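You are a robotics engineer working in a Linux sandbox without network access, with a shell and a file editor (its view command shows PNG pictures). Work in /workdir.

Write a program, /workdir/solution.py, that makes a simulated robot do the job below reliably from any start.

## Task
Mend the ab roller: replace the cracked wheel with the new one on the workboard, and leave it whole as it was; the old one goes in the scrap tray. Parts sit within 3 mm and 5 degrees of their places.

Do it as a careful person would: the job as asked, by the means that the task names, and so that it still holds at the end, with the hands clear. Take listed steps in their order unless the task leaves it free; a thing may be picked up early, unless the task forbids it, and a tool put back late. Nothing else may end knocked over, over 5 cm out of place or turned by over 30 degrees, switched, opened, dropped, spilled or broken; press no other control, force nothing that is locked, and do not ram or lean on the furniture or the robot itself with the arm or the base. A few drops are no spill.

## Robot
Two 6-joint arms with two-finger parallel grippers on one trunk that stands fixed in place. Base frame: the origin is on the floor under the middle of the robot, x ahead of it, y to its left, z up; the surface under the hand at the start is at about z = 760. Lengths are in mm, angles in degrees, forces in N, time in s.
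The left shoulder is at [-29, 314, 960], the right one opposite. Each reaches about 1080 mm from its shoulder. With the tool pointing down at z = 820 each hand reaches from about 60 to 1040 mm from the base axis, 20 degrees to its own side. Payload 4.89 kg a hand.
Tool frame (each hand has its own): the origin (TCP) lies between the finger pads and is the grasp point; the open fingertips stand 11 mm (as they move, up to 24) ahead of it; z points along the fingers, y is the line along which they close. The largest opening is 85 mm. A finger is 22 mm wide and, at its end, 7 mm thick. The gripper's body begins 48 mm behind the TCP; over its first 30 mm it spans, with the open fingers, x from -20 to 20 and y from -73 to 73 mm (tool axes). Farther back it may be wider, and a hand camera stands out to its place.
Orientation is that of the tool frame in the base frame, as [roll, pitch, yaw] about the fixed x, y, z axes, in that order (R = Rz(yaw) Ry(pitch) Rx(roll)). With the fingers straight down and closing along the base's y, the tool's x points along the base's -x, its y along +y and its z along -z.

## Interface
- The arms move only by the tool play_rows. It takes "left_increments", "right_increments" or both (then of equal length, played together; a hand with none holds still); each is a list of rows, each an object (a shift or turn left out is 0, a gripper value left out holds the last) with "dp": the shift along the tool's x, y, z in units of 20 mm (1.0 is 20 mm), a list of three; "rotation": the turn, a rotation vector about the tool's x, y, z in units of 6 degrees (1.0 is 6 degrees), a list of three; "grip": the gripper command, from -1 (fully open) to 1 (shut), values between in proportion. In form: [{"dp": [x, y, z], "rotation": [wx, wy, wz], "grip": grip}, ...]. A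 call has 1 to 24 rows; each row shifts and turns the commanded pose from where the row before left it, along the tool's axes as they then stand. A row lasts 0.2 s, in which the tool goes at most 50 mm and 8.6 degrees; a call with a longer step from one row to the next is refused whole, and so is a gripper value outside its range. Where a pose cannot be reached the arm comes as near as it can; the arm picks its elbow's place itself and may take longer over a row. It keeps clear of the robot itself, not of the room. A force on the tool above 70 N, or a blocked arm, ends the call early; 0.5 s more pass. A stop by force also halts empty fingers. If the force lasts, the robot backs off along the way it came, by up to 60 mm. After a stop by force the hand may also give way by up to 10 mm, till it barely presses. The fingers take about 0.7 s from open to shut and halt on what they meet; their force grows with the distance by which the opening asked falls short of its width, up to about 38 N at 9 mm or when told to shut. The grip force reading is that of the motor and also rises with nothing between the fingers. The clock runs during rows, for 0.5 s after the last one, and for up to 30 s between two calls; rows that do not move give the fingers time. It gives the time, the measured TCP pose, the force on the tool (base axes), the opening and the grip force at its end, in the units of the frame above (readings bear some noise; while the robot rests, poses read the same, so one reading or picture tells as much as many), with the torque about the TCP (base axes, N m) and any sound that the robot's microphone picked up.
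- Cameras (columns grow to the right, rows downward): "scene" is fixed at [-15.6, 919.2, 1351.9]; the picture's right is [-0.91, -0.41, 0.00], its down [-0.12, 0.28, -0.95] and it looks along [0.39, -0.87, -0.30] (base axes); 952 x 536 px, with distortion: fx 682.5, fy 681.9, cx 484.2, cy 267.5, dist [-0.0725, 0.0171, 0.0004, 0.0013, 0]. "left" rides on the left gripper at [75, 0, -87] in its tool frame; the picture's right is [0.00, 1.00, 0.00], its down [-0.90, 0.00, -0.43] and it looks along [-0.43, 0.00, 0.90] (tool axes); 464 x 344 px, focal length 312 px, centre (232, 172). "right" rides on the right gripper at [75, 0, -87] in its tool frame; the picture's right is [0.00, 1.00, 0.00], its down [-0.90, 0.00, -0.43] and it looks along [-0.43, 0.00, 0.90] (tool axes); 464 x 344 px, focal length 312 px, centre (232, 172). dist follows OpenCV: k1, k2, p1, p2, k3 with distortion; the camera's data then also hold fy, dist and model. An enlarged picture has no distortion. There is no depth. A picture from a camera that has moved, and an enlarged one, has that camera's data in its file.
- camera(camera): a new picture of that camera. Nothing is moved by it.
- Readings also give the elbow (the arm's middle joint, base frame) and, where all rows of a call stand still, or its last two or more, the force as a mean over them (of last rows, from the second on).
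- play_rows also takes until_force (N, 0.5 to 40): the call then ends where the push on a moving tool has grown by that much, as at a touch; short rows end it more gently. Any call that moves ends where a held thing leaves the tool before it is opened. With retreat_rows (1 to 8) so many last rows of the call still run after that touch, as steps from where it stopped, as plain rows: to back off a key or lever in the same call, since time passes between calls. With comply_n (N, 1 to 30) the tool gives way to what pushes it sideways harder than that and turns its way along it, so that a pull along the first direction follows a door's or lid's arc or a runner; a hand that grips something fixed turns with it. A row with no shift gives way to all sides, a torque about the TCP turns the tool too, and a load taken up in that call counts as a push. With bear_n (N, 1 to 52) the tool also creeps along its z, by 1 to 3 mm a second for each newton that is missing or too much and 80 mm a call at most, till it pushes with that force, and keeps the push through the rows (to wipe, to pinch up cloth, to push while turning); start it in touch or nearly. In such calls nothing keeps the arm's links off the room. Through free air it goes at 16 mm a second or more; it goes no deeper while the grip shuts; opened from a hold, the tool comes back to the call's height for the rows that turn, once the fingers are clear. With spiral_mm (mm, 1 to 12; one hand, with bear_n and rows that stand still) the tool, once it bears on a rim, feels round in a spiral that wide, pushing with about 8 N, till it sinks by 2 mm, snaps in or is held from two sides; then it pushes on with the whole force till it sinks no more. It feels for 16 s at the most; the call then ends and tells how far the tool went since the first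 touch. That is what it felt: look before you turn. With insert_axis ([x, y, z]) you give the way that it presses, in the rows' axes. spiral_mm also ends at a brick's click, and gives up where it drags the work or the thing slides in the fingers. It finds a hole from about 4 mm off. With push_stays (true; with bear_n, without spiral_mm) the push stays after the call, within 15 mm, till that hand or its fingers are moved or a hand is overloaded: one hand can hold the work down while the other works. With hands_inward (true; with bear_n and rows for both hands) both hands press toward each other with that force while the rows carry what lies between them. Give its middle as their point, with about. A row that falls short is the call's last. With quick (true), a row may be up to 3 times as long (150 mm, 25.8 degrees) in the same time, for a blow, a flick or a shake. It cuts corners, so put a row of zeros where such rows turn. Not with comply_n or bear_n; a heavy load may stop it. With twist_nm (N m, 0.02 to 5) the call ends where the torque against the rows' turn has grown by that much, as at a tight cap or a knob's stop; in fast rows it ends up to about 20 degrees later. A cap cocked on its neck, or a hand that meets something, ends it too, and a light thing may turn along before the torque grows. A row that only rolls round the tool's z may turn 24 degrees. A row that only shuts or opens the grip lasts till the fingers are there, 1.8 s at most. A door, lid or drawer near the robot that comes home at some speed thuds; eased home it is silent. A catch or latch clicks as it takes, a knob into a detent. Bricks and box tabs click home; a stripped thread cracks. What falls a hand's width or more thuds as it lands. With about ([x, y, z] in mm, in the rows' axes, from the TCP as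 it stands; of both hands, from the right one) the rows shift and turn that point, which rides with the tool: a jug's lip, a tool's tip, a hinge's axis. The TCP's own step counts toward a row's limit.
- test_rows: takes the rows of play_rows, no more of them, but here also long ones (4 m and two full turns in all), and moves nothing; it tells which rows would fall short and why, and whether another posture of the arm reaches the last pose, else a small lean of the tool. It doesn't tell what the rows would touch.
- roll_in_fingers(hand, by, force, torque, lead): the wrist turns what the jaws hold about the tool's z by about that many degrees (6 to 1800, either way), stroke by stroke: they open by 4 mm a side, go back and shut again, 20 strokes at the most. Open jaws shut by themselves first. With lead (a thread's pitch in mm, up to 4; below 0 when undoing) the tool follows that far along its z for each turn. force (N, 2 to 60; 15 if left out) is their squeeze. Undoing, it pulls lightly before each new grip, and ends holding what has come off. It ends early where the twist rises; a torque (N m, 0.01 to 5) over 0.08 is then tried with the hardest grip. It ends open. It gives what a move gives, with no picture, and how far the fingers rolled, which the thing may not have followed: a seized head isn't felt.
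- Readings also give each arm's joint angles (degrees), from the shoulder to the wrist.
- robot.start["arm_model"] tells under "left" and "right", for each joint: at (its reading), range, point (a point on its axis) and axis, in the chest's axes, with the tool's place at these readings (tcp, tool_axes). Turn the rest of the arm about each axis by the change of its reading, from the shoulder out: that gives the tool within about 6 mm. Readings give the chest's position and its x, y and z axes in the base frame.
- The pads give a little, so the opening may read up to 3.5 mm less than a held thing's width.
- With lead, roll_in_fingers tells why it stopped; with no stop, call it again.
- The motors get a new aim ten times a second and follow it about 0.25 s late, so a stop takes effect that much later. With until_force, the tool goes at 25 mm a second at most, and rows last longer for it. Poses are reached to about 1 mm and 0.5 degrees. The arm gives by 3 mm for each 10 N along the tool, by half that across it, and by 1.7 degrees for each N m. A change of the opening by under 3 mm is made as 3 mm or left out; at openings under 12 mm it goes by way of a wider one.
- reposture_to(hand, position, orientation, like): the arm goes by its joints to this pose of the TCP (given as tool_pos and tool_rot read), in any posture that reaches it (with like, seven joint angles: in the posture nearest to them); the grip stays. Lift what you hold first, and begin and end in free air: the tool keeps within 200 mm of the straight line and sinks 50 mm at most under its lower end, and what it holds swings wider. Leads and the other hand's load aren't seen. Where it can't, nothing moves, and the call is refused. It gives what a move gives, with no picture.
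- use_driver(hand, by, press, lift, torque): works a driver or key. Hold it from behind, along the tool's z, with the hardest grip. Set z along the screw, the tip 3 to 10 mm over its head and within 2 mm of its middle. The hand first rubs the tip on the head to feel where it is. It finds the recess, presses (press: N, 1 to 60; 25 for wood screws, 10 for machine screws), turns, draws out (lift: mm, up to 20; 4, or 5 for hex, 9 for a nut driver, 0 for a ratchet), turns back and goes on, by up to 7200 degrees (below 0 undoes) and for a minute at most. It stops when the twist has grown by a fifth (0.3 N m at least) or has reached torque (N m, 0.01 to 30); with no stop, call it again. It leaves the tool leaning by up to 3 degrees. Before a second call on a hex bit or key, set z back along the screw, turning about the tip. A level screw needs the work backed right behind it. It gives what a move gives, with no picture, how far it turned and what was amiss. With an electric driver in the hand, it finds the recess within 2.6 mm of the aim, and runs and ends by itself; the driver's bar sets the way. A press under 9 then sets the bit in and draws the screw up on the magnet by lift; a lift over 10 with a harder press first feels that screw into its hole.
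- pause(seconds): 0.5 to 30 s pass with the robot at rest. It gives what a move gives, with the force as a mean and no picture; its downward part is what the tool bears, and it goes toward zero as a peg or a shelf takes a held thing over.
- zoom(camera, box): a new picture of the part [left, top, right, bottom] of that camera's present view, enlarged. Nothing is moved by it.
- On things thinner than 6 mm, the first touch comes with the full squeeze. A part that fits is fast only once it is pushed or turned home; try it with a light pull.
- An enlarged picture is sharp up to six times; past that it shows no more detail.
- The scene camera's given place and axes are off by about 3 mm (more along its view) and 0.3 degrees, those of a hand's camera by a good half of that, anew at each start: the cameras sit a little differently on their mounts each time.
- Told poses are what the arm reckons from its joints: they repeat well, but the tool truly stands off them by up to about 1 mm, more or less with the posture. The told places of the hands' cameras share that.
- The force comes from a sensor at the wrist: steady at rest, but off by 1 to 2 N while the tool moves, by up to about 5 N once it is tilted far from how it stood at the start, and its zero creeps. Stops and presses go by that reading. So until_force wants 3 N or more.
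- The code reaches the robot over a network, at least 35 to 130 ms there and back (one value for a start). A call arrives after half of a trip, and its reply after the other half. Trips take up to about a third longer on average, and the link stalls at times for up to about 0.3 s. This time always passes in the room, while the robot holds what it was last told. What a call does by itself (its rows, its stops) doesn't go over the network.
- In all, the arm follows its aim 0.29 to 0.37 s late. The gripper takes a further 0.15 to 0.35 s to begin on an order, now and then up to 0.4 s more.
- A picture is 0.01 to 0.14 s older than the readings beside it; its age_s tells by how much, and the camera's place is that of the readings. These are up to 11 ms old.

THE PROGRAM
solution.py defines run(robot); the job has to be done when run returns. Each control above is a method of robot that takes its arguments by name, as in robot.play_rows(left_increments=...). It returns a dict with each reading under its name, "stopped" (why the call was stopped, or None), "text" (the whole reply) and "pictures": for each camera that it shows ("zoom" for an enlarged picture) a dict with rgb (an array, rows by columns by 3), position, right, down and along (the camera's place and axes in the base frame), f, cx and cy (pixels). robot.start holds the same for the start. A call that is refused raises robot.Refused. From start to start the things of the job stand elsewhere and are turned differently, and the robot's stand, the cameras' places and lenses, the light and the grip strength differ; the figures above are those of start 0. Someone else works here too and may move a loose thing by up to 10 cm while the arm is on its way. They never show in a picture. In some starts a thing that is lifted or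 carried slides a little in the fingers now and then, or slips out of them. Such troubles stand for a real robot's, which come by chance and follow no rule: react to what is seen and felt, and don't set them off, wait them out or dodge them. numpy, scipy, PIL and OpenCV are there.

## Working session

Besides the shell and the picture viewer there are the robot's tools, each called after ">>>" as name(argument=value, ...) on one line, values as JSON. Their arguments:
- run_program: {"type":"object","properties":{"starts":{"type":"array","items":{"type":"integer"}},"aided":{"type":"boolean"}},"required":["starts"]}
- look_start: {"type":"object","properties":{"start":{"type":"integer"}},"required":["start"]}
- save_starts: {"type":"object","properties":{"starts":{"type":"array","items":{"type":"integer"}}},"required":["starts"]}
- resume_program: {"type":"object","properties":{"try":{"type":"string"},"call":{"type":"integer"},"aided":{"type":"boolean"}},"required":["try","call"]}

Start 0 reads:
t: 0.0
left_tool_pos: [386.9, -29.6, 1251.7]
left_tool_rot: [-180.0, 0.1, -179.9]
left_ft_force: [0.0, 0.0, 0.0]
left_moment: [0.0, 0.0, 0.0]
left_gripper_width: 85.3
left_gripper_force: 0.1
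left_joint angles: [40.0, 8.7, 0.0, 64.5, 73.3, 90.0, 40.2]
left_elbow: [104.0, 372.9, 1379.9]
right_tool_pos: [478.9, -493.0, 1201.1]
right_tool_rot: [180.0, 0.0, -179.9]
right_ft_force: [0.0, 0.0, 0.0]
right_moment: [0.0, 0.0, 0.0]
right_gripper_width: 85.3
right_gripper_force: 0.0
right_joint angles: [-28.3, -11.3, 0.0, 91.5, 80.3, 89.9, -28.4]
right_elbow: [-9.9, -375.0, 1377.1]
chest position: [0.0, -0.2, 960.0]
chest axes: [[1.0, 0.0, 0.0], [0.0, 1.0, 0.0], [0.0, 0.0, 1.0]]
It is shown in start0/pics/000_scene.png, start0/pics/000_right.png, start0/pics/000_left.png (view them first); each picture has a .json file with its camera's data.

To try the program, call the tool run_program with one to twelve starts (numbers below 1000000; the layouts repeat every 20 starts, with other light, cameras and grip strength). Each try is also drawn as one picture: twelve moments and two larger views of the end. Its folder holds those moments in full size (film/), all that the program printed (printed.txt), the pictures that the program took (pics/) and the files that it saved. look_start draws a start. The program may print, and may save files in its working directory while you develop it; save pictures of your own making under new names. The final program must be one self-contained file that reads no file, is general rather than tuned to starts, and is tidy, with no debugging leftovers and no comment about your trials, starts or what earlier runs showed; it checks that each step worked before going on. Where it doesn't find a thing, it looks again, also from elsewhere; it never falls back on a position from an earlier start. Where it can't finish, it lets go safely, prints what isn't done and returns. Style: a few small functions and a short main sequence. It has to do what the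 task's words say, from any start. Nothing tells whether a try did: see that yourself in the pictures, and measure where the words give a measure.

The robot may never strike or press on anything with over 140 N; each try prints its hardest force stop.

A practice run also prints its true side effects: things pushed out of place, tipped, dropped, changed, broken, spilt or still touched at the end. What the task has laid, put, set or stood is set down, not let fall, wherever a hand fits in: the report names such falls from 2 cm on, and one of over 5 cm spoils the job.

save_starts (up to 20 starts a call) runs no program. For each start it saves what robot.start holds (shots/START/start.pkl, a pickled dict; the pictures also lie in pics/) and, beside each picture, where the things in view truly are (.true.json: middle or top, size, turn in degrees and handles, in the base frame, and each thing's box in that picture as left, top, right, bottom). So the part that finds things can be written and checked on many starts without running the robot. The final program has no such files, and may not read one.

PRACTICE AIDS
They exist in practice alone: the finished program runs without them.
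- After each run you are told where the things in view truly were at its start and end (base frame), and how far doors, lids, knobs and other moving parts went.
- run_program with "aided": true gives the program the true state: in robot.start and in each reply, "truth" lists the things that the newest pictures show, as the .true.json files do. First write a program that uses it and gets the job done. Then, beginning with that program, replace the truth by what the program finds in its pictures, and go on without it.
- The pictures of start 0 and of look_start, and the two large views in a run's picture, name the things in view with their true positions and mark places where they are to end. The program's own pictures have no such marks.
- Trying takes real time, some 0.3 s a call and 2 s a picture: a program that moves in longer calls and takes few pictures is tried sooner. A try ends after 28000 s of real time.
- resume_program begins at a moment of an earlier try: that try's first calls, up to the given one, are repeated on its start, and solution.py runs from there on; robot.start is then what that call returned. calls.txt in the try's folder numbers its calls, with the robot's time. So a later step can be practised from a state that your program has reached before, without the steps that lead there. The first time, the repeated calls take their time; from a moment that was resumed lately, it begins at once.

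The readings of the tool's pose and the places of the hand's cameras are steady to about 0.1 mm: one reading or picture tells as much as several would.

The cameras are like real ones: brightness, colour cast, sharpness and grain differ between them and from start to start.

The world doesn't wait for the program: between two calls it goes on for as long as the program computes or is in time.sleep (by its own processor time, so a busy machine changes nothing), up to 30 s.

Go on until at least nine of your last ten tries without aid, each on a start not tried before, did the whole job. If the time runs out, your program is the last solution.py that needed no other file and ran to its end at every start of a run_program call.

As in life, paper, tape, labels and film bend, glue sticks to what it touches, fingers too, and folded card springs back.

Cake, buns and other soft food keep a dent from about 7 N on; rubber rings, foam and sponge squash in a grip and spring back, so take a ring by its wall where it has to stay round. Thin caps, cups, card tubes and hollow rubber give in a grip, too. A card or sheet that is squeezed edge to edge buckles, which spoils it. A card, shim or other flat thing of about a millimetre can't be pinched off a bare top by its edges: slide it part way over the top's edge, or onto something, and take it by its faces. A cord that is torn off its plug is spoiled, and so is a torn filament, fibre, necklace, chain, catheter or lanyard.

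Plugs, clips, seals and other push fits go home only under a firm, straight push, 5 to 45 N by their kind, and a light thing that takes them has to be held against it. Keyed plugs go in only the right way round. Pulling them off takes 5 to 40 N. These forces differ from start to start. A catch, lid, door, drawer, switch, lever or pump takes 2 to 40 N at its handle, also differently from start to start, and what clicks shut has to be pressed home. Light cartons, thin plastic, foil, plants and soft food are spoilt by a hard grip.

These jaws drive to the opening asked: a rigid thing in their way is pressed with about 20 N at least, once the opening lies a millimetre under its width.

```bash
cd /workdir; ls -laR . | head -50; cat start0/pics/*.json; nproc; free -g; python3 -V
```

```text
.:
total 16
drwxr-xr-x  4 agent agent 4096 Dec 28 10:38 .
drwxr-xr-x 22 root  root  4096 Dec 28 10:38 ..
drwxr-xr-x  2 agent agent 4096 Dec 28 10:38 pics
drwxr-xr-x  3 agent agent 4096 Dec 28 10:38 start0

./pics:
total 8
drwxr-xr-x 2 agent agent 4096 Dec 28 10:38 .
drwxr-xr-x 4 agent agent 4096 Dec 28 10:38 ..

./start0:
total 12
drwxr-xr-x 3 agent agent 4096 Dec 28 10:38 .
drwxr-xr-x 4 agent agent 4096 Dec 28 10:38 ..
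drwxr-xr-x 2 agent agent 4096 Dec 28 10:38 pics

./start0/pics:
total 1212
drwxr-xr-x 2 agent agent   4096 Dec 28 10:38 .
drwxr-xr-x 3 agent agent   4096 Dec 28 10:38 ..
-rw-r--r-- 1 agent agent    194 Jan  1  1970 000_left.json
-rw-r--r-- 1 agent agent 228965 Jan  1  1970 000_left.png
-rw-r--r-- 1 agent agent    192 Jan  1  1970 000_right.json
-rw-r--r-- 1 agent agent 285888 Jan  1  1970 000_right.png
-rw-r--r-- 1 agent agent    275 Jan  1  1970 000_scene.json
-rw-r--r-- 1 agent agent 703929 Jan  1  1970 000_scene.png
{"position": [312.1, -30.6, 1339.2], "right": [-0.0033, 1.0, -0.0013], "down": [0.9026, 0.0035, 0.4305], "along": [0.4305, 0.0002, -0.9026], "f": 311.8, "cx": 232.0, "cy": 172.0, "age_s": 0.025}{"position": [403.5, -493.1, 1289.1], "right": [-0.0021, 1.0, 0.0004], "down": [0.903, 0.0017, 0.4296], "along": [0.4296, 0.0012, -0.903], "f": 311.8, "cx": 232.0, "cy": 172.0, "age_s": 0.028}{"position": [-15.6, 919.2, 1351.9], "right": [-0.9117, -0.4108, 0.0], "down": [-0.1245, 0.2764, -0.9529], "along": [0.3915, -0.8688, -0.3032], "f": 682.5, "cx": 484.2, "cy": 267.5, "fy": 681.9, "dist": [-0.0725, 0.0171, 0.0004, 0.0013, 0], "model": "radial", "age_s": 0.083}2
               total        used        free      shared  buff/cache   available
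Mem:               3           0           3           0           0           3
Swap:              0           0           0
Python 3.13.15
```

View /workdir/start0/pics/000_scene.png

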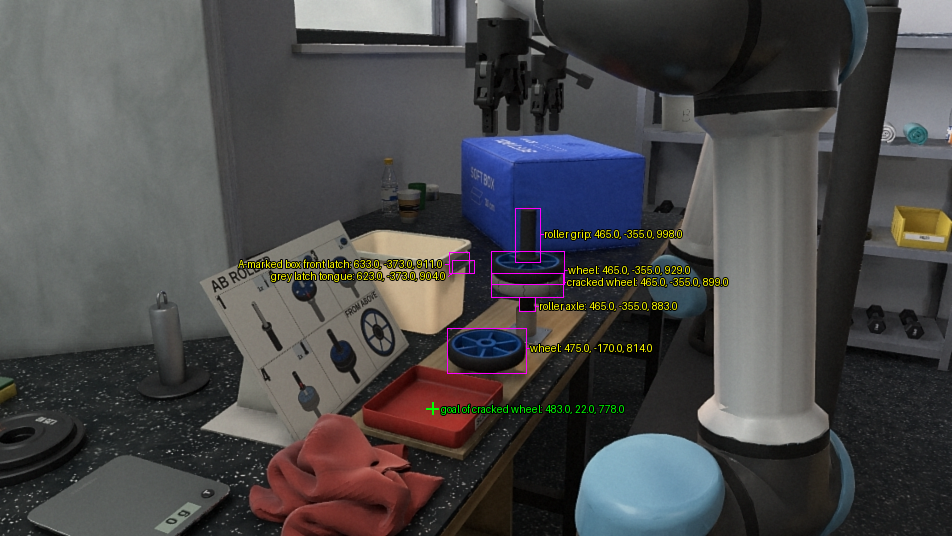

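View /workdir/start0/pics/000_right.png

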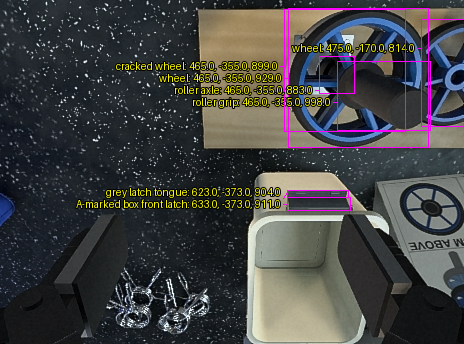

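View /workdir/start0/pics/000_left.png

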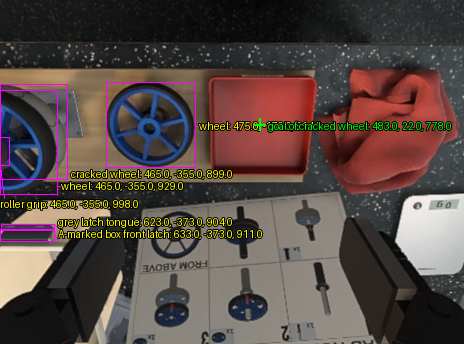

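>>> save_starts(starts=[0,1,2,3,4,5,6,7,8,9,10,11,12,13,14,15,16,17,18,19])

```text
shots/0: start.pkl, pics/000_scene.true.json, pics/000_right.true.json, pics/000_left.true.json
shots/1: start.pkl, pics/000_scene.true.json, pics/000_right.true.json, pics/000_left.true.json
shots/2: start.pkl, pics/000_scene.true.json, pics/000_right.true.json, pics/000_left.true.json
shots/3: start.pkl, pics/000_scene.true.json, pics/000_right.true.json, pics/000_left.true.json
shots/4: start.pkl, pics/000_scene.true.json, pics/000_right.true.json, pics/000_left.true.json
shots/5: start.pkl, pics/000_scene.true.json, pics/000_right.true.json, pics/000_left.true.json
shots/6: start.pkl, pics/000_scene.true.json, pics/000_right.true.json, pics/000_left.true.json
shots/7: start.pkl, pics/000_scene.true.json, pics/000_right.true.json, pics/000_left.true.json
shots/8: start.pkl, pics/000_scene.true.json, pics/000_right.true.json, pics/000_left.true.json
shots/9: start.pkl, pics/000_scene.true.json, pics/000_right.true.json, pics/000_left.true.json
shots/10: start.pkl, pics/000_scene.true.json, pics/000_right.true.json, pics/000_left.true.json
shots/11: start.pkl, pics/000_scene.true.json, pics/000_right.true.json, pics/000_left.true.json
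shots/12: start.pkl, pics/000_scene.true.json, pics/000_right.true.json, pics/000_left.true.json
shots/13: start.pkl, pics/000_scene.true.json, pics/000_right.true.json, pics/000_left.true.json
shots/14: start.pkl, pics/000_scene.true.json, pics/000_right.true.json, pics/000_left.true.json
shots/15: start.pkl, pics/000_scene.true.json, pics/000_right.true.json, pics/000_left.true.json
shots/16: start.pkl, pics/000_scene.true.json, pics/000_right.true.json, pics/000_left.true.json
shots/17: start.pkl, pics/000_scene.true.json, pics/000_right.true.json, pics/000_left.true.json
shots/18: start.pkl, pics/000_scene.true.json, pics/000_right.true.json, pics/000_left.true.json
shots/19: start.pkl, pics/000_scene.true.json, pics/000_right.true.json, pics/000_left.true.json
```

>>> look_start(start=1)

```text
t: 0.0
left_tool_pos: [388.0, 8.9, 1203.7]
left_tool_rot: [180.0, 0.0, 180.0]
left_ft_force: [0.0, 0.0, 0.0]
left_moment: [0.0, 0.0, 0.0]
left_gripper_width: 85.2
left_gripper_force: 0.0
left_joint angles: [36.6, 2.9, 0.0, 78.1, 81.0, 90.0, 36.6]
left_elbow: [73.1, 402.0, 1384.1]
right_tool_pos: [490.0, -364.2, 1168.8]
right_tool_rot: [180.0, 0.1, -180.0]
right_ft_force: [0.0, 0.0, 0.0]
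right_moment: [0.0, 0.0, 0.0]
right_gripper_width: 85.2
right_gripper_force: 0.0
right_joint angles: [-10.6, -10.6, 0.0, 95.8, 85.2, 90.0, -10.6]
right_elbow: [-16.2, -399.2, 1378.1]
chest position: [0.0, 0.2, 959.9]
chest axes: [[1.0, 0.0, 0.0], [0.0, 1.0, 0.0], [0.0, 0.0, 1.0]]
pictures: runs/002_start1/pics/000_scene.png, runs/002_start1/pics/000_right.png, runs/002_start1/pics/000_left.png
```

```bash
cd /workdir; ls shots/0 shots/0/pics; cat shots/0/pics/*.true.json; python3 -c "
import pickle
s=pickle.load(open('shots/0/start.pkl','rb'))
for k,v in s.items():
    if k=='pictures':
        for c,p in v.items(): print(c,{a:(b.shape if a=='rgb' else b) for a,b in p.items()})
    else: print(k,v)
"
```

```text
shots/0:
pics
start.pkl

shots/0/pics:
000_left.json
000_left.png
000_left.true.json
000_right.json
000_right.png
000_right.true.json
000_scene.json
000_scene.png
000_scene.true.json
{"time_s": 0.0, "things": [{"name": "wheel", "centre": [475.0, -170.0, 814.0], "size": [148.0, 151.0, 30.0], "yaw": -76.0, "tilt": 0, "foot_top_z": [799.0, 829.0], "box": [106, 82, 195, 167]}, {"name": "wheel", "centre": [465.0, -355.0, 929.0], "size": [148.0, 151.0, 30.0], "yaw": -90.0, "tilt": 0, "foot_top_z": [914.0, 944.0], "box": [0, 90, 57, 194]}, {"name": "roller grip", "centre": [465.0, -355.0, 998.0], "size": [49.0, 49.0, 106.0], "yaw": -90.0, "tilt": 0, "foot_top_z": [945.0, 1051.0], "box": [0, 137, 9, 165]}, {"name": "cracked wheel", "centre": [465.0, -355.0, 899.0], "size": [148.0, 151.0, 30.0], "yaw": -90.0, "tilt": 0, "foot_top_z": [884.0, 914.0], "box": [0, 84, 67, 179]}, {"name": "scrap", "top": [483.0, 22.0, 778.0], "size": [174.0, 174.0], "yaw": -90.0}, {"name": "A-marked box front latch", "centre": [633.0, -373.0, 911.0], "handles": [[634.0, -373.0, 901.0]], "moves":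 "turns", "axis": [0.0, -1.0, 0.0], "pivot": [635.0, -373.0, 922.0], "now": 165.0, "shut_open": [0.0, 165.0], "box": [0, 229, 54, 241]}, {"name": "grey latch tongue", "centre": [623.0, -373.0, 904.0], "moves": "turns", "axis": [0.0, -1.0, 0.0], "pivot": [629.0, -373.0, 902.0], "now": 0.0, "shut_open": [0.0, 20.0], "box": [1, 224, 54, 230]}, {"name": "roller axle", "centre": [465.0, -355.0, 883.0], "size": [50.0, 50.0, 211.0], "yaw": -90.0, "tilt": 0, "foot_top_z": [778.0, 989.0]}]}{"time_s": 0.0, "things": [{"name": "wheel", "centre": [475.0, -170.0, 814.0], "size": [148.0, 151.0, 30.0], "yaw": -76.0, "tilt": 0, "foot_top_z": [799.0, 829.0], "box": [421, 19, 464, 126]}, {"name": "wheel", "centre": [465.0, -355.0, 929.0], "size": [148.0, 151.0, 30.0], "yaw": -90.0, "tilt": 0, "foot_top_z": [914.0, 944.0], "box": [288, 8, 428, 147]}, {"name": "roller grip", "centre": [465.0, -355.0, 998.0], "size": [49.0, 49.0, 106.0], "yaw": -90.0, "tilt": 0, "foot_top_z": [945.0, 1051.0], "box": [337, 61, 430, 130]}, {"name": "cracked wheel", "centre": [465.0, -355.0, 899.0], "size": [148.0, 151.0, 30.0], "yaw": -90.0, "tilt": 0, "foot_top_z": [884.0, 914.0], "box": [284, 9, 405, 131]}, {"name": "scrap", "top": [483.0, 22.0, 778.0], "size": [174.0, 174.0], "yaw": -90.0}, {"name": "A-marked box front latch", "centre": [633.0, -373.0, 911.0], "handles": [[634.0, -373.0, 901.0]], "moves": "turns", "axis": [0.0, -1.0, 0.0], "pivot": [635.0, -373.0, 922.0], "now": 165.0, "shut_open": [0.0, 165.0], "box": [287, 197, 350, 210]}, {"name": "grey latch tongue", "centre": [623.0, -373.0, 904.0], "moves": "turns", "axis": [0.0, -1.0, 0.0], "pivot": [629.0, -373.0, 902.0], "now": 0.0, "shut_open": [0.0, 20.0], "box": [287, 190, 348, 197]}, {"name": "roller axle", "centre": [465.0, -355.0, 883.0], "size":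 [50.0, 50.0, 211.0], "yaw": -90.0, "tilt": 0, "foot_top_z": [778.0, 989.0], "box": [319, 56, 354, 93]}]}{"time_s": 0.0, "things": [{"name": "wheel", "centre": [475.0, -170.0, 814.0], "size": [148.0, 151.0, 30.0], "yaw": -76.0, "tilt": 0, "foot_top_z": [799.0, 829.0], "box": [447, 328, 526, 373]}, {"name": "wheel", "centre": [465.0, -355.0, 929.0], "size": [148.0, 151.0, 30.0], "yaw": -90.0, "tilt": 0, "foot_top_z": [914.0, 944.0], "box": [491, 251, 564, 284]}, {"name": "roller grip", "centre": [465.0, -355.0, 998.0], "size": [49.0, 49.0, 106.0], "yaw": -90.0, "tilt": 0, "foot_top_z": [945.0, 1051.0], "box": [515, 208, 540, 262]}, {"name": "cracked wheel", "centre": [465.0, -355.0, 899.0], "size": [148.0, 151.0, 30.0], "yaw": -90.0, "tilt": 0, "foot_top_z": [884.0, 914.0], "box": [491, 273, 563, 297]}, {"name": "scrap", "top": [483.0, 22.0, 778.0], "size": [174.0, 174.0], "yaw": -90.0}, {"name": "A-marked box front latch", "centre": [633.0, -373.0, 911.0], "handles": [[634.0, -373.0, 901.0]], "moves": "turns", "axis": [0.0, -1.0, 0.0], "pivot": [635.0, -373.0, 922.0], "now": 165.0, "shut_open": [0.0, 165.0], "box": [449, 252, 469, 273]}, {"name": "grey latch tongue", "centre": [623.0, -373.0, 904.0], "moves": "turns", "axis": [0.0, -1.0, 0.0], "pivot": [629.0, -373.0, 902.0], "now": 0.0, "shut_open": [0.0, 20.0], "box": [452, 260, 474, 273]}, {"name": "roller axle", "centre": [465.0, -355.0, 883.0], "size": [50.0, 50.0, 211.0], "yaw": -90.0, "tilt": 0, "foot_top_z": [778.0, 989.0], "box": [519, 297, 535, 311]}]}stopped None
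text t: 0.0
left_tool_pos: [386.9, -29.6, 1251.7]
left_tool_rot: [-180.0, 0.1, -179.9]
left_ft_force: [0.0, 0.0, 0.0]
left_moment: [0.0, 0.0, 0.0]
left_gripper_width: 85.3
left_gripper_force: 0.1
left_joint angles: [40.0, 8.7, 0.0, 64.5, 73.3, 90.0, 40.2]
left_elbow: [104.0, 372.9, 1379.9]
right_tool_pos: [478.9, -493.0, 1201.1]
right_tool_rot: [180.0, 0.0, -179.9]
right_ft_force: [0.0, 0.0, 0.0]
right_moment: [0.0, 0.0, 0.0]
right_gripper_width: 85.3
right_gripper_force: 0.0
right_joint angles: [-28.3, -11.3, 0.0, 91.5, 80.3, 89.9, -28.4]
right_elbow: [-9.9, -375.0, 1377.1]
chest position: [0.0, -0.2, 960.0]
chest axes: [[1.0, 0.0, 0.0], [0.0, 1.0, 0.0], [0.0, 0.0, 1.0]]
t 0.0
left_tool_pos [386.9, -29.6, 1251.7]
left_tool_rot [-180.0, 0.1, -179.9]
left_ft_force [0.0, 0.0, 0.0]
left_moment [0.0, 0.0, 0.0]
left_gripper_width 85.3
left_gripper_force 0.1
left_joint angles [40.0, 8.7, 0.0, 64.5, 73.3, 90.0, 40.2]
left_elbow [104.0, 372.9, 1379.9]
right_tool_pos [478.9, -493.0, 1201.1]
right_tool_rot [180.0, 0.0, -179.9]
right_ft_force [0.0, 0.0, 0.0]
right_moment [0.0, 0.0, 0.0]
right_gripper_width 85.3
right_gripper_force 0.0
right_joint angles [-28.3, -11.3, 0.0, 91.5, 80.3, 89.9, -28.4]
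right_elbow [-9.9, -375.0, 1377.1]
chest position [0.0, -0.2, 960.0]
chest axes [[1.0, 0.0, 0.0], [0.0, 1.0, 0.0], [0.0, 0.0, 1.0]]
scene {'position': array([ -15.6,  919.2, 1351.9]), 'right': array([-0.9117, -0.4108,  0.    ]), 'down': array([-0.1245,  0.2764, -0.9529]), 'along': array([ 0.3915, -0.8688, -0.3032]), 'f': 682.5, 'cx': 484.2, 'cy': 267.5, 'fy': 681.9, 'dist': array([-0.0725,  0.0171,  0.0004,  0.0013,  0.    ]), 'model': 'radial', 'age_s': 0.083, 'rgb': (536, 952, 3)}
right {'position': array([ 403.5, -493.1, 1289.1]), 'right': array([-2.1e-03,  1.0e+00,  4.0e-04]), 'down': array([0.903 , 0.0017, 0.4296]), 'along': array([ 0.4296,  0.0012, -0.903 ]), 'f': 311.8, 'cx': 232.0, 'cy': 172.0, 'age_s': 0.028, 'rgb': (344, 464, 3)}
left {'position': array([ 312.1,  -30.6, 1339.2]), 'right': array([-0.0033,  1.    , -0.0013]), 'down': array([0.9026, 0.0035, 0.4305]), 'along': array([ 4.305e-01,  2.000e-04, -9.026e-01]), 'f': 311.8, 'cx': 232.0, 'cy': 172.0, 'age_s': 0.025, 'rgb': (344, 464, 3)}
arm_model {'left': {'at': [40.02, 8.66, 0.0, 64.53, 73.26, 90.02, 40.16], 'range': [[-170.0, 170.0], [-95.0, 112.0], [0.0, 0.0], [2.0, 164.0], [-66.0, 273.0], [-170.0, 170.0], [-175.0, 175.0]], 'point': [[60.0, 420.0, 0.0], [-28.7, 314.3, 0.0], [-28.7, 314.3, 0.0], [104.5, 373.5, 420.2], [391.9, 132.2, 533.5], [310.2, 34.9, 533.5], [386.9, -29.4, 433.6]], 'axis': [[0.0, 0.0, -1.0], [0.6431, 0.7658, 0.0], [0.0, 0.0, 0.0], [0.6431, 0.7658, 0.0], [-0.6431, -0.7658, 0.0], [0.7658, -0.6431, 0.0012], [-0.0012, 0.0005, 1.0]], 'slides': [False, False, False, False, False, False, False], 'tcp': [387.1, -29.5, 291.6], 'tool_axes': [[-1.0, -0.0025, -0.0012], [-0.0025, 1.0, -0.0005], [0.0012, -0.0005, -1.0]]}, 'right': {'at': [-28.28, -11.26, 0.0, 91.52, 80.27, 89.95, -28.36], 'range':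 [[-170.0, 170.0], [-95.0, 112.0], [0.0, 0.0], [2.0, 164.0], [-66.0, 273.0], [-170.0, 170.0], [-175.0, 175.0]], 'point': [[60.0, -420.0, 0.0], [125.4, -298.5, 0.0], [125.4, -298.5, 0.0], [-9.7, -374.5, 416.8], [330.5, -557.6, 483.1], [390.7, -445.8, 483.1], [478.8, -493.1, 383.1]], 'axis': [[0.0, 0.0, 1.0], [0.4738, 0.8806, 0.0], [0.0, 0.0, 0.0], [0.4738, 0.8806, 0.0], [-0.4738, -0.8806, 0.0], [-0.8806, 0.4739, 0.0], [0.0004, 0.0008, -1.0]], 'slides': [False, False, False, False, False, False, False], 'tcp': [478.8, -493.0, 241.1], 'tool_axes': [[-1.0, -0.0013, -0.0004], [-0.0013, 1.0, 0.0008], [0.0004, 0.0008, -1.0]]}}
```

View /workdir/runs/002_start1/pics/000_scene.png

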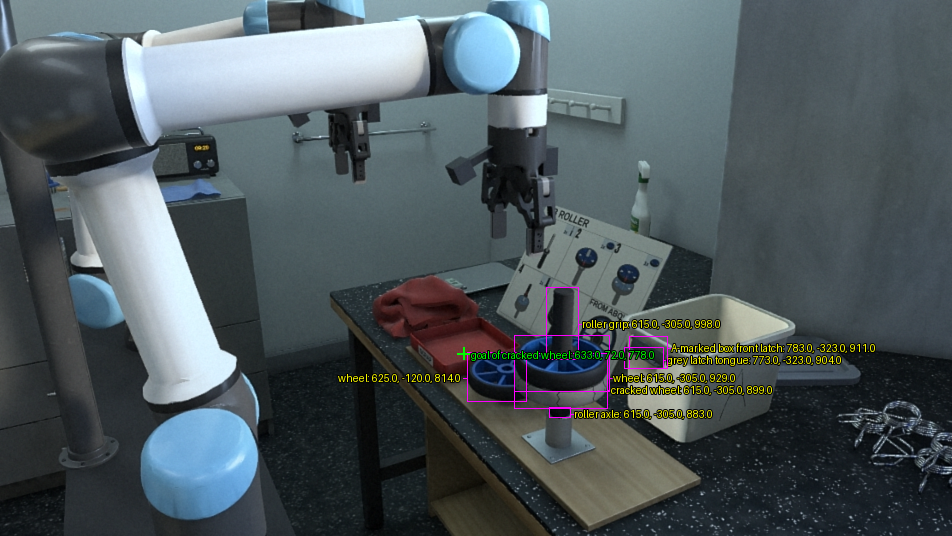

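```bash
cd /workdir; cat > tab.py <<'E'
import json,pickle,glob
for s in range(20):
    d={}
    for f in glob.glob(f'shots/{s}/pics/*.true.json'):
        for t in json.load(open(f))['things']:
            key=(t['name'],tuple(t.get('centre',t.get('top'))))
            d[key]=t
    st=pickle.load(open(f'shots/{s}/start.pkl','rb'))
    print(s,'L',st['left_tool_pos'],'R',st['right_tool_pos'],'scene',st['pictures']['scene']['position'],st['pictures']['scene']['rgb'].shape, st['chest position'], st['pictures']['left']['f'],st['pictures']['left']['rgb'].shape)
    for k,t in sorted(d.items()):
        print('    ',k,t.get('size'),t.get('yaw'),t.get('foot_top_z'))
E
python3 tab.py
python3 - <<'E'
import pickle,cv2,numpy as np
for part in range(4):
    ims=[]
    for s in range(part*5,part*5+5):
        st=pickle.load(open(f'shots/{s}/start.pkl','rb'))
        p=st['pictures']
        sc=cv2.resize(p['scene']['rgb'],(611,344))
        row=np.hstack([sc,cv2.resize(p['right']['rgb'],(464,344)),cv2.resize(p['left']['rgb'],(464,344))])
        cv2.putText(row,str(s),(5,25),0,1,(255,255,0),2)
        ims.append(row)
    cv2.imwrite(f'pics/ov{part}.png',np.vstack(ims)[:,:,::-1])
E
```

```text
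0 L [386.9, -29.6, 1251.7] R [478.9, -493.0, 1201.1] scene [ -15.6  919.2 1351.9] (536, 952, 3) [0.0, -0.2, 960.0] 311.8 (344, 464, 3)
     ('A-marked box front latch', (633.0, -373.0, 911.0)) None None None
     ('cracked wheel', (465.0, -355.0, 899.0)) [148.0, 151.0, 30.0] -90.0 [884.0, 914.0]
     ('grey latch tongue', (623.0, -373.0, 904.0)) None None None
     ('roller axle', (465.0, -355.0, 883.0)) [50.0, 50.0, 211.0] -90.0 [778.0, 989.0]
     ('roller grip', (465.0, -355.0, 998.0)) [49.0, 49.0, 106.0] -90.0 [945.0, 1051.0]
     ('scrap', (483.0, 22.0, 778.0)) [174.0, 174.0] -90.0 None
     ('wheel', (465.0, -355.0, 929.0)) [148.0, 151.0, 30.0] -90.0 [914.0, 944.0]
     ('wheel', (475.0, -170.0, 814.0)) [148.0, 151.0, 30.0] -76.0 [799.0, 829.0]
1 L [388.0, 8.9, 1203.7] R [490.0, -364.2, 1168.8] scene [   32.9 -1107.6  1431.8] (536, 952, 3) [0.0, 0.2, 959.9] 311.8 (344, 464, 3)
     ('A-marked box front latch', (783.0, -323.0, 911.0)) None None None
     ('cracked wheel', (615.0, -305.0, 899.0)) [148.0, 151.0, 30.0] -90.0 [884.0, 914.0]
     ('grey latch tongue', (773.0, -323.0, 904.0)) None None None
     ('roller axle', (615.0, -305.0, 883.0)) [50.0, 50.0, 211.0] -90.0 [778.0, 989.0]
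     ('roller grip', (615.0, -305.0, 998.0)) [49.0, 49.0, 106.0] -90.0 [945.0, 1051.0]
     ('scrap', (633.0, 72.0, 778.0)) [174.0, 174.0] -90.0 None
     ('wheel', (615.0, -305.0, 929.0)) [148.0, 151.0, 30.0] -90.0 [914.0, 944.0]
     ('wheel', (625.0, -120.0, 814.0)) [148.0, 151.0, 30.0] -76.0 [799.0, 829.0]
2 L [381.0, 75.6, 1252.9] R [456.9, -324.0, 1270.5] scene [ 168.7 -783.9 1304.1] (536, 952, 3) [0.0, 0.1, 960.0] 311.8 (344, 464, 3)
     ('cracked wheel', (565.0, -205.0, 899.0)) [148.0, 151.0, 30.0] -90.0 [884.0, 914.0]
     ('roller axle', (565.0, -205.0, 883.0)) [50.0, 50.0, 211.0] -90.0 [778.0, 989.0]
     ('roller grip', (565.0, -205.0, 998.0)) [49.0, 49.0, 106.0] -90.0 [945.0, 1051.0]
     ('scrap', (583.0, 172.0, 778.0)) [174.0, 174.0] -90.0 None
     ('wheel', (565.0, -205.0, 929.0)) [148.0, 151.0, 30.0] -90.0 [914.0, 944.0]
     ('wheel', (575.0, -20.0, 814.0)) [148.0, 151.0, 30.0] -76.0 [799.0, 829.0]
3 L [464.3, 96.7, 1198.2] R [445.3, -340.4, 1266.1] scene [ 115.8  701.1 1355.8] (536, 952, 3) [-0.0, -0.0, 960.1] 311.8 (344, 464, 3)
     ('A-marked box front latch', (633.0, -223.0, 911.0)) None None None
     ('cracked wheel', (465.0, -205.0, 899.0)) [148.0, 151.0, 30.0] -90.0 [884.0, 914.0]
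     ('grey latch tongue', (623.0, -223.0, 904.0)) None None None
     ('roller axle', (465.0, -205.0, 883.0)) [50.0, 50.0, 211.0] -90.0 [778.0, 989.0]
     ('roller grip', (465.0, -205.0, 998.0)) [49.0, 49.0, 106.0] -90.0 [945.0, 1051.0]
     ('scrap', (483.0, 172.0, 778.0)) [174.0, 174.0] -90.0 None
     ('scrap tray', (483.0, 172.0, 791.0)) [180.0, 180.0, 34.0] -90.0 [774.0, 808.0]
     ('wheel', (465.0, -205.0, 929.0)) [148.0, 151.0, 30.0] -90.0 [914.0, 944.0]
     ('wheel', (475.0, -20.0, 814.0)) [148.0, 151.0, 30.0] -76.0 [799.0, 829.0]
4 L [388.0, 3.7, 1207.2] R [412.7, -450.6, 1254.8] scene [ -21.3 -774.3 1286.4] (536, 952, 3) [-0.0, -0.0, 959.9] 311.8 (344, 464, 3)
     ('cracked wheel', (565.0, -305.0, 899.0)) [148.0, 151.0, 30.0] -90.0 [884.0, 914.0]
     ('roller axle', (565.0, -305.0, 883.0)) [50.0, 50.0, 211.0] -90.0 [778.0, 989.0]
     ('roller grip', (565.0, -305.0, 998.0)) [49.0, 49.0, 106.0] -90.0 [945.0, 1051.0]
     ('scrap', (583.0, 72.0, 778.0)) [174.0, 174.0] -90.0 None
     ('wheel', (565.0, -305.0, 929.0)) [148.0, 151.0, 30.0] -90.0 [914.0, 944.0]
     ('wheel', (575.0, -120.0, 814.0)) [148.0, 151.0, 30.0] -76.0 [799.0, 829.0]
5 L [385.7, 42.4, 1261.0] R [434.7, -467.8, 1192.2] scene [ 465.6  768.8 1223.8] (536, 952, 3) [-0.0, 0.0, 959.8] 311.8 (344, 464, 3)
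     ('A-marked box front latch', (733.0, -324.0, 911.0)) None None None
     ('cracked wheel', (565.0, -305.0, 899.0)) [148.0, 151.0, 30.0] -90.0 [884.0, 914.0]
     ('grey latch tongue', (723.0, -324.0, 904.0)) None None None
     ('roller axle', (565.0, -305.0, 883.0)) [50.0, 50.0, 211.0] -90.0 [778.0, 989.0]
     ('roller grip', (565.0, -305.0, 998.0)) [49.0, 49.0, 106.0] -90.0 [945.0, 1051.0]
     ('scrap', (583.0, 72.0, 778.0)) [174.0, 174.0] -90.0 None
     ('wheel', (565.0, -305.0, 929.0)) [148.0, 151.0, 30.0] -90.0 [914.0, 944.0]
     ('wheel', (575.0, -120.0, 814.0)) [148.0, 151.0, 30.0] -76.0 [799.0, 829.0]
6 L [386.4, 40.0, 1225.0] R [408.0, -384.5, 1239.2] scene [ -27.6 -785.9 1303.9] (536, 952, 3) [-0.1, 0.1, 960.0] 311.8 (344, 464, 3)
     ('A-marked box front latch', (633.0, -273.0, 911.0)) None None None
     ('cracked wheel', (465.0, -255.0, 899.0)) [148.0, 151.0, 30.0] -90.0 [884.0, 914.0]
     ('grey latch tongue', (623.0, -273.0, 904.0)) None None None
     ('roller axle', (465.0, -255.0, 883.0)) [50.0, 50.0, 211.0] -90.0 [778.0, 989.0]
     ('roller grip', (465.0, -255.0, 998.0)) [49.0, 49.0, 106.0] -90.0 [945.0, 1051.0]
     ('scrap', (483.0, 122.0, 778.0)) [174.0, 174.0] -90.0 None
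     ('wheel', (465.0, -255.0, 929.0)) [148.0, 151.0, 30.0] -90.0 [914.0, 944.0]
     ('wheel', (475.0, -70.0, 814.0)) [148.0, 151.0, 30.0] -76.0 [799.0, 829.0]
7 L [388.3, -17.6, 1259.5] R [550.7, -527.4, 1204.1] scene [ 122.4  649.  1319.2] (536, 952, 3) [0.0, -0.1, 960.1] 311.8 (344, 464, 3)
     ('A-marked box front latch', (633.0, -324.0, 911.0)) None None None
     ('cracked wheel', (465.0, -305.0, 899.0)) [148.0, 151.0, 30.0] -90.0 [884.0, 914.0]
     ('grey latch tongue', (623.0, -324.0, 904.0)) None None None
     ('roller axle', (465.0, -305.0, 883.0)) [50.0, 50.0, 211.0] -90.0 [778.0, 989.0]
     ('roller grip', (465.0, -305.0, 998.0)) [49.0, 49.0, 106.0] -90.0 [945.0, 1051.0]
     ('scrap', (483.0, 72.0, 778.0)) [174.0, 174.0] -90.0 None
     ('wheel', (465.0, -305.0, 929.0)) [148.0, 151.0, 30.0] -90.0 [914.0, 944.0]
     ('wheel', (475.0, -120.0, 814.0)) [148.0, 151.0, 30.0] -76.0 [799.0, 829.0]
8 L [388.1, 3.7, 1250.2] R [472.5, -466.2, 1192.4] scene [  40.3 -867.7 1337.5] (536, 952, 3) [0.1, -0.0, 960.1] 311.8 (344, 464, 3)
     ('A-marked box front latch', (683.0, -373.0, 911.0)) None None None
     ('cracked wheel', (515.0, -355.0, 899.0)) [148.0, 151.0, 30.0] -90.0 [884.0, 914.0]
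     ('grey latch tongue', (673.0, -373.0, 904.0)) None None None
     ('roller axle', (515.0, -355.0, 883.0)) [50.0, 50.0, 211.0] -90.0 [778.0, 989.0]
     ('roller grip', (515.0, -355.0, 998.0)) [49.0, 49.0, 106.0] -90.0 [945.0, 1051.0]
     ('scrap', (533.0, 22.0, 778.0)) [174.0, 174.0] -90.0 None
     ('wheel', (515.0, -355.0, 929.0)) [148.0, 151.0, 30.0] -90.0 [914.0, 944.0]
     ('wheel', (525.0, -170.0, 814.0)) [148.0, 151.0, 30.0] -76.0 [799.0, 829.0]
9 L [448.6, 154.5, 1211.1] R [469.9, -305.4, 1265.6] scene [ 190.4 -749.4 1362.4] (536, 952, 3) [0.1, -0.1, 959.9] 311.8 (344, 464, 3)
     ('cracked wheel', (565.0, -155.0, 899.0)) [148.0, 151.0, 30.0] -90.0 [884.0, 914.0]
     ('roller axle', (565.0, -155.0, 883.0)) [50.0, 50.0, 211.0] -90.0 [778.0, 989.0]
     ('roller grip', (565.0, -155.0, 998.0)) [49.0, 49.0, 106.0] -90.0 [945.0, 1051.0]
     ('scrap', (583.0, 222.0, 778.0)) [174.0, 174.0] -90.0 None
     ('wheel', (565.0, -155.0, 929.0)) [148.0, 151.0, 30.0] -90.0 [914.0, 944.0]
     ('wheel', (575.0, 30.0, 814.0)) [148.0, 151.0, 30.0] -76.0 [799.0, 829.0]
10 L [472.7, 44.9, 1171.7] R [454.3, -328.6, 1186.0] scene [ 187.2 -725.6 1334.5] (536, 952, 3) [0.2, -0.2, 959.9] 311.8 (344, 464, 3)
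     ('cracked wheel', (665.0, -255.0, 899.0)) [148.0, 151.0, 30.0] -90.0 [884.0, 914.0]
     ('roller axle', (665.0, -255.0, 883.0)) [50.0, 50.0, 211.0] -90.0 [778.0, 989.0]
     ('roller grip', (665.0, -255.0, 998.0)) [49.0, 49.0, 106.0] -90.0 [945.0, 1051.0]
     ('scrap', (683.0, 122.0, 778.0)) [174.0, 174.0] -90.0 None
     ('scrap tray', (683.0, 122.0, 791.0)) [180.0, 180.0, 34.0] -90.0 [774.0, 808.0]
     ('wheel', (665.0, -255.0, 929.0)) [148.0, 151.0, 30.0] -90.0 [914.0, 944.0]
     ('wheel', (675.0, -70.0, 814.0)) [148.0, 151.0, 30.0] -76.0 [799.0, 829.0]
11 L [471.7, 48.5, 1180.3] R [465.3, -311.1, 1210.3] scene [   52.2 -1065.6  1486.7] (536, 952, 3) [-0.0, 0.0, 960.2] 311.8 (344, 464, 3)
     ('A-marked box front latch', (733.0, -273.0, 911.0)) None None None
     ('cracked wheel', (565.0, -255.0, 899.0)) [148.0, 151.0, 30.0] -90.0 [884.0, 914.0]
     ('grey latch tongue', (723.0, -273.0, 904.0)) None None None
     ('roller axle', (565.0, -255.0, 883.0)) [50.0, 50.0, 211.0] -90.0 [778.0, 989.0]
     ('roller grip', (565.0, -255.0, 998.0)) [49.0, 49.0, 106.0] -90.0 [945.0, 1051.0]
     ('scrap', (583.0, 122.0, 778.0)) [174.0, 174.0] -90.0 None
     ('scrap tray', (583.0, 122.0, 791.0)) [180.0, 180.0, 34.0] -90.0 [774.0, 808.0]
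     ('wheel', (565.0, -255.0, 929.0)) [148.0, 151.0, 30.0] -90.0 [914.0, 944.0]
     ('wheel', (575.0, -70.0, 814.0)) [148.0, 151.0, 30.0] -76.0 [799.0, 829.0]
12 L [370.7, 114.8, 1245.9] R [470.8, -303.9, 1196.7] scene [ 159.6 -735.9 1292.4] (536, 952, 3) [0.0, -0.1, 959.9] 311.8 (344, 464, 3)
     ('A-marked box front latch', (783.0, -223.0, 911.0)) None None None
     ('cracked wheel', (615.0, -205.0, 899.0)) [148.0, 151.0, 30.0] -90.0 [884.0, 914.0]
     ('grey latch tongue', (773.0, -223.0, 904.0)) None None None
     ('roller axle', (615.0, -205.0, 883.0)) [50.0, 50.0, 211.0] -90.0 [778.0, 989.0]
     ('roller grip', (615.0, -205.0, 998.0)) [49.0, 49.0, 106.0] -90.0 [945.0, 1051.0]
     ('scrap', (633.0, 172.0, 778.0)) [174.0, 174.0] -90.0 None
     ('wheel', (615.0, -205.0, 929.0)) [148.0, 151.0, 30.0] -90.0 [914.0, 944.0]
     ('wheel', (625.0, -20.0, 814.0)) [148.0, 151.0, 30.0] -76.0 [799.0, 829.0]
13 L [473.4, 30.0, 1174.0] R [425.0, -365.5, 1241.6] scene [  -58.1 -1029.2  1483.3] (536, 952, 3) [-0.1, -0.1, 960.0] 311.8 (344, 464, 3)
     ('cracked wheel', (615.0, -305.0, 899.0)) [148.0, 151.0, 30.0] -90.0 [884.0, 914.0]
     ('roller axle', (615.0, -305.0, 883.0)) [50.0, 50.0, 211.0] -90.0 [778.0, 989.0]
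     ('roller grip', (615.0, -305.0, 998.0)) [49.0, 49.0, 106.0] -90.0 [945.0, 1051.0]
     ('scrap', (633.0, 72.0, 778.0)) [174.0, 174.0] -90.0 None
     ('scrap tray', (633.0, 72.0, 791.0)) [180.0, 180.0, 34.0] -90.0 [774.0, 808.0]
     ('wheel', (615.0, -305.0, 929.0)) [148.0, 151.0, 30.0] -90.0 [914.0, 944.0]
     ('wheel', (625.0, -120.0, 814.0)) [148.0, 151.0, 30.0] -76.0 [799.0, 829.0]
14 L [466.1, 87.8, 1170.3] R [484.2, -282.4, 1212.8] scene [ -289.9 -1253.6  1651.5] (536, 952, 3) [-0.1, -0.0, 960.1] 311.8 (344, 464, 3)
     ('A-marked box front latch', (733.0, -224.0, 911.0)) None None None
     ('cracked wheel', (565.0, -205.0, 899.0)) [148.0, 151.0, 30.0] -90.0 [884.0, 914.0]
     ('grey latch tongue', (723.0, -224.0, 904.0)) None None None
     ('roller axle', (565.0, -205.0, 883.0)) [50.0, 50.0, 211.0] -90.0 [778.0, 989.0]
     ('roller grip', (565.0, -205.0, 998.0)) [49.0, 49.0, 106.0] -90.0 [945.0, 1051.0]
     ('scrap', (583.0, 172.0, 778.0)) [174.0, 174.0] -90.0 None
     ('scrap tray', (583.0, 172.0, 791.0)) [180.0, 180.0, 34.0] -90.0 [774.0, 808.0]
     ('wheel', (565.0, -205.0, 929.0)) [148.0, 151.0, 30.0] -90.0 [914.0, 944.0]
     ('wheel', (575.0, -20.0, 814.0)) [148.0, 151.0, 30.0] -76.0 [799.0, 829.0]
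     ('workboard', (595.0, -65.0, 798.0)) [660.0, 220.0, 76.0] -90.0 [760.0, 836.0]
15 L [462.9, 104.9, 1176.2] R [470.2, -305.7, 1253.8] scene [ 157.4 -737.2 1298.4] (536, 952, 3) [-0.1, -0.0, 960.0] 311.8 (344, 464, 3)
     ('cracked wheel', (615.0, -205.0, 899.0)) [148.0, 151.0, 30.0] -90.0 [884.0, 914.0]
     ('roller axle', (615.0, -205.0, 883.0)) [50.0, 50.0, 211.0] -90.0 [778.0, 989.0]
     ('roller grip', (615.0, -205.0, 998.0)) [49.0, 49.0, 106.0] -90.0 [945.0, 1051.0]
     ('scrap', (633.0, 172.0, 778.0)) [174.0, 174.0] -90.0 None
     ('scrap tray', (633.0, 172.0, 791.0)) [180.0, 180.0, 34.0] -90.0 [774.0, 808.0]
     ('wheel', (615.0, -205.0, 929.0)) [148.0, 151.0, 30.0] -90.0 [914.0, 944.0]
     ('wheel', (625.0, -20.0, 814.0)) [148.0, 151.0, 30.0] -76.0 [799.0, 829.0]
16 L [474.0, 25.3, 1178.7] R [573.8, -502.3, 1175.8] scene [ 218.7 -908.2 1400.4] (536, 952, 3) [0.0, 0.1, 960.1] 311.8 (344, 464, 3)
     ('A-marked box front latch', (783.0, -274.0, 911.0)) None None None
     ('cracked wheel', (615.0, -255.0, 899.0)) [148.0, 151.0, 30.0] -90.0 [884.0, 914.0]
     ('grey latch tongue', (773.0, -274.0, 904.0)) None None None
     ('roller axle', (615.0, -255.0, 883.0)) [50.0, 50.0, 211.0] -90.0 [778.0, 989.0]
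     ('roller grip', (615.0, -255.0, 998.0)) [49.0, 49.0, 106.0] -90.0 [945.0, 1051.0]
     ('scrap', (633.0, 122.0, 778.0)) [174.0, 174.0] -90.0 None
     ('scrap tray', (633.0, 122.0, 791.0)) [180.0, 180.0, 34.0] -90.0 [774.0, 808.0]
     ('wheel', (615.0, -255.0, 929.0)) [148.0, 151.0, 30.0] -90.0 [914.0, 944.0]
     ('wheel', (625.0, -70.0, 814.0)) [148.0, 151.0, 30.0] -76.0 [799.0, 829.0]
17 L [443.4, 168.7, 1249.1] R [483.7, -282.1, 1233.4] scene [ -41.8  782.8 1220.9] (536, 952, 3) [0.1, 0.1, 959.8] 311.8 (344, 464, 3)
     ('A-marked box front latch', (633.0, -174.0, 911.0)) None None None
     ('cracked wheel', (465.0, -155.0, 899.0)) [148.0, 151.0, 30.0] -90.0 [884.0, 914.0]
     ('grey latch tongue', (623.0, -174.0, 904.0)) None None None
     ('roller axle', (465.0, -155.0, 883.0)) [50.0, 50.0, 211.0] -90.0 [778.0, 989.0]
     ('roller grip', (465.0, -155.0, 998.0)) [49.0, 49.0, 106.0] -90.0 [945.0, 1051.0]
     ('scrap', (483.0, 222.0, 778.0)) [174.0, 174.0] -90.0 None
     ('wheel', (465.0, -155.0, 929.0)) [148.0, 151.0, 30.0] -90.0 [914.0, 944.0]
     ('wheel', (475.0, 30.0, 814.0)) [148.0, 151.0, 30.0] -76.0 [799.0, 829.0]
18 L [466.7, 83.4, 1171.1] R [471.0, -304.3, 1206.1] scene [-104.9 -633.4 1320.3] (536, 952, 3) [-0.0, -0.1, 960.0] 311.8 (344, 464, 3)
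     ('A-marked box front latch', (633.0, -173.0, 911.0)) None None None
     ('cracked wheel', (465.0, -155.0, 899.0)) [148.0, 151.0, 30.0] -90.0 [884.0, 914.0]
     ('grey latch tongue', (623.0, -173.0, 904.0)) None None None
     ('roller axle', (465.0, -155.0, 883.0)) [50.0, 50.0, 211.0] -90.0 [778.0, 989.0]
     ('roller grip', (465.0, -155.0, 998.0)) [49.0, 49.0, 106.0] -90.0 [945.0, 1051.0]
     ('roller leaflet', (763.0, 177.0, 893.0)) [420.0, 193.0, 265.0] -87.0 [760.0, 1025.0]
     ('scrap', (483.0, 222.0, 778.0)) [174.0, 174.0] -90.0 None
     ('scrap tray', (483.0, 222.0, 791.0)) [180.0, 180.0, 34.0] -90.0 [774.0, 808.0]
     ('wheel', (465.0, -155.0, 929.0)) [148.0, 151.0, 30.0] -90.0 [914.0, 944.0]
     ('wheel', (475.0, 30.0, 814.0)) [148.0, 151.0, 30.0] -76.0 [799.0, 829.0]
     ('workboard', (495.0, -15.0, 798.0)) [660.0, 220.0, 76.0] -90.0 [760.0, 836.0]
19 L [387.9, 9.9, 1260.0] R [470.9, -385.5, 1191.2] scene [  81.3 -794.7 1257.5] (536, 952, 3) [0.1, -0.1, 960.0] 311.8 (344, 464, 3)
     ('A-marked box front latch', (733.0, -274.0, 911.0)) None None None
     ('cracked wheel', (565.0, -255.0, 899.0)) [148.0, 151.0, 30.0] -90.0 [884.0, 914.0]
     ('grey latch tongue', (723.0, -274.0, 904.0)) None None None
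     ('roller axle', (565.0, -255.0, 883.0)) [50.0, 50.0, 211.0] -90.0 [778.0, 989.0]
     ('roller grip', (565.0, -255.0, 998.0)) [49.0, 49.0, 106.0] -90.0 [945.0, 1051.0]
     ('scrap', (583.0, 122.0, 778.0)) [174.0, 174.0] -90.0 None
     ('wheel', (565.0, -255.0, 929.0)) [148.0, 151.0, 30.0] -90.0 [914.0, 944.0]
     ('wheel', (575.0, -70.0, 814.0)) [148.0, 151.0, 30.0] -76.0 [799.0, 829.0]
```

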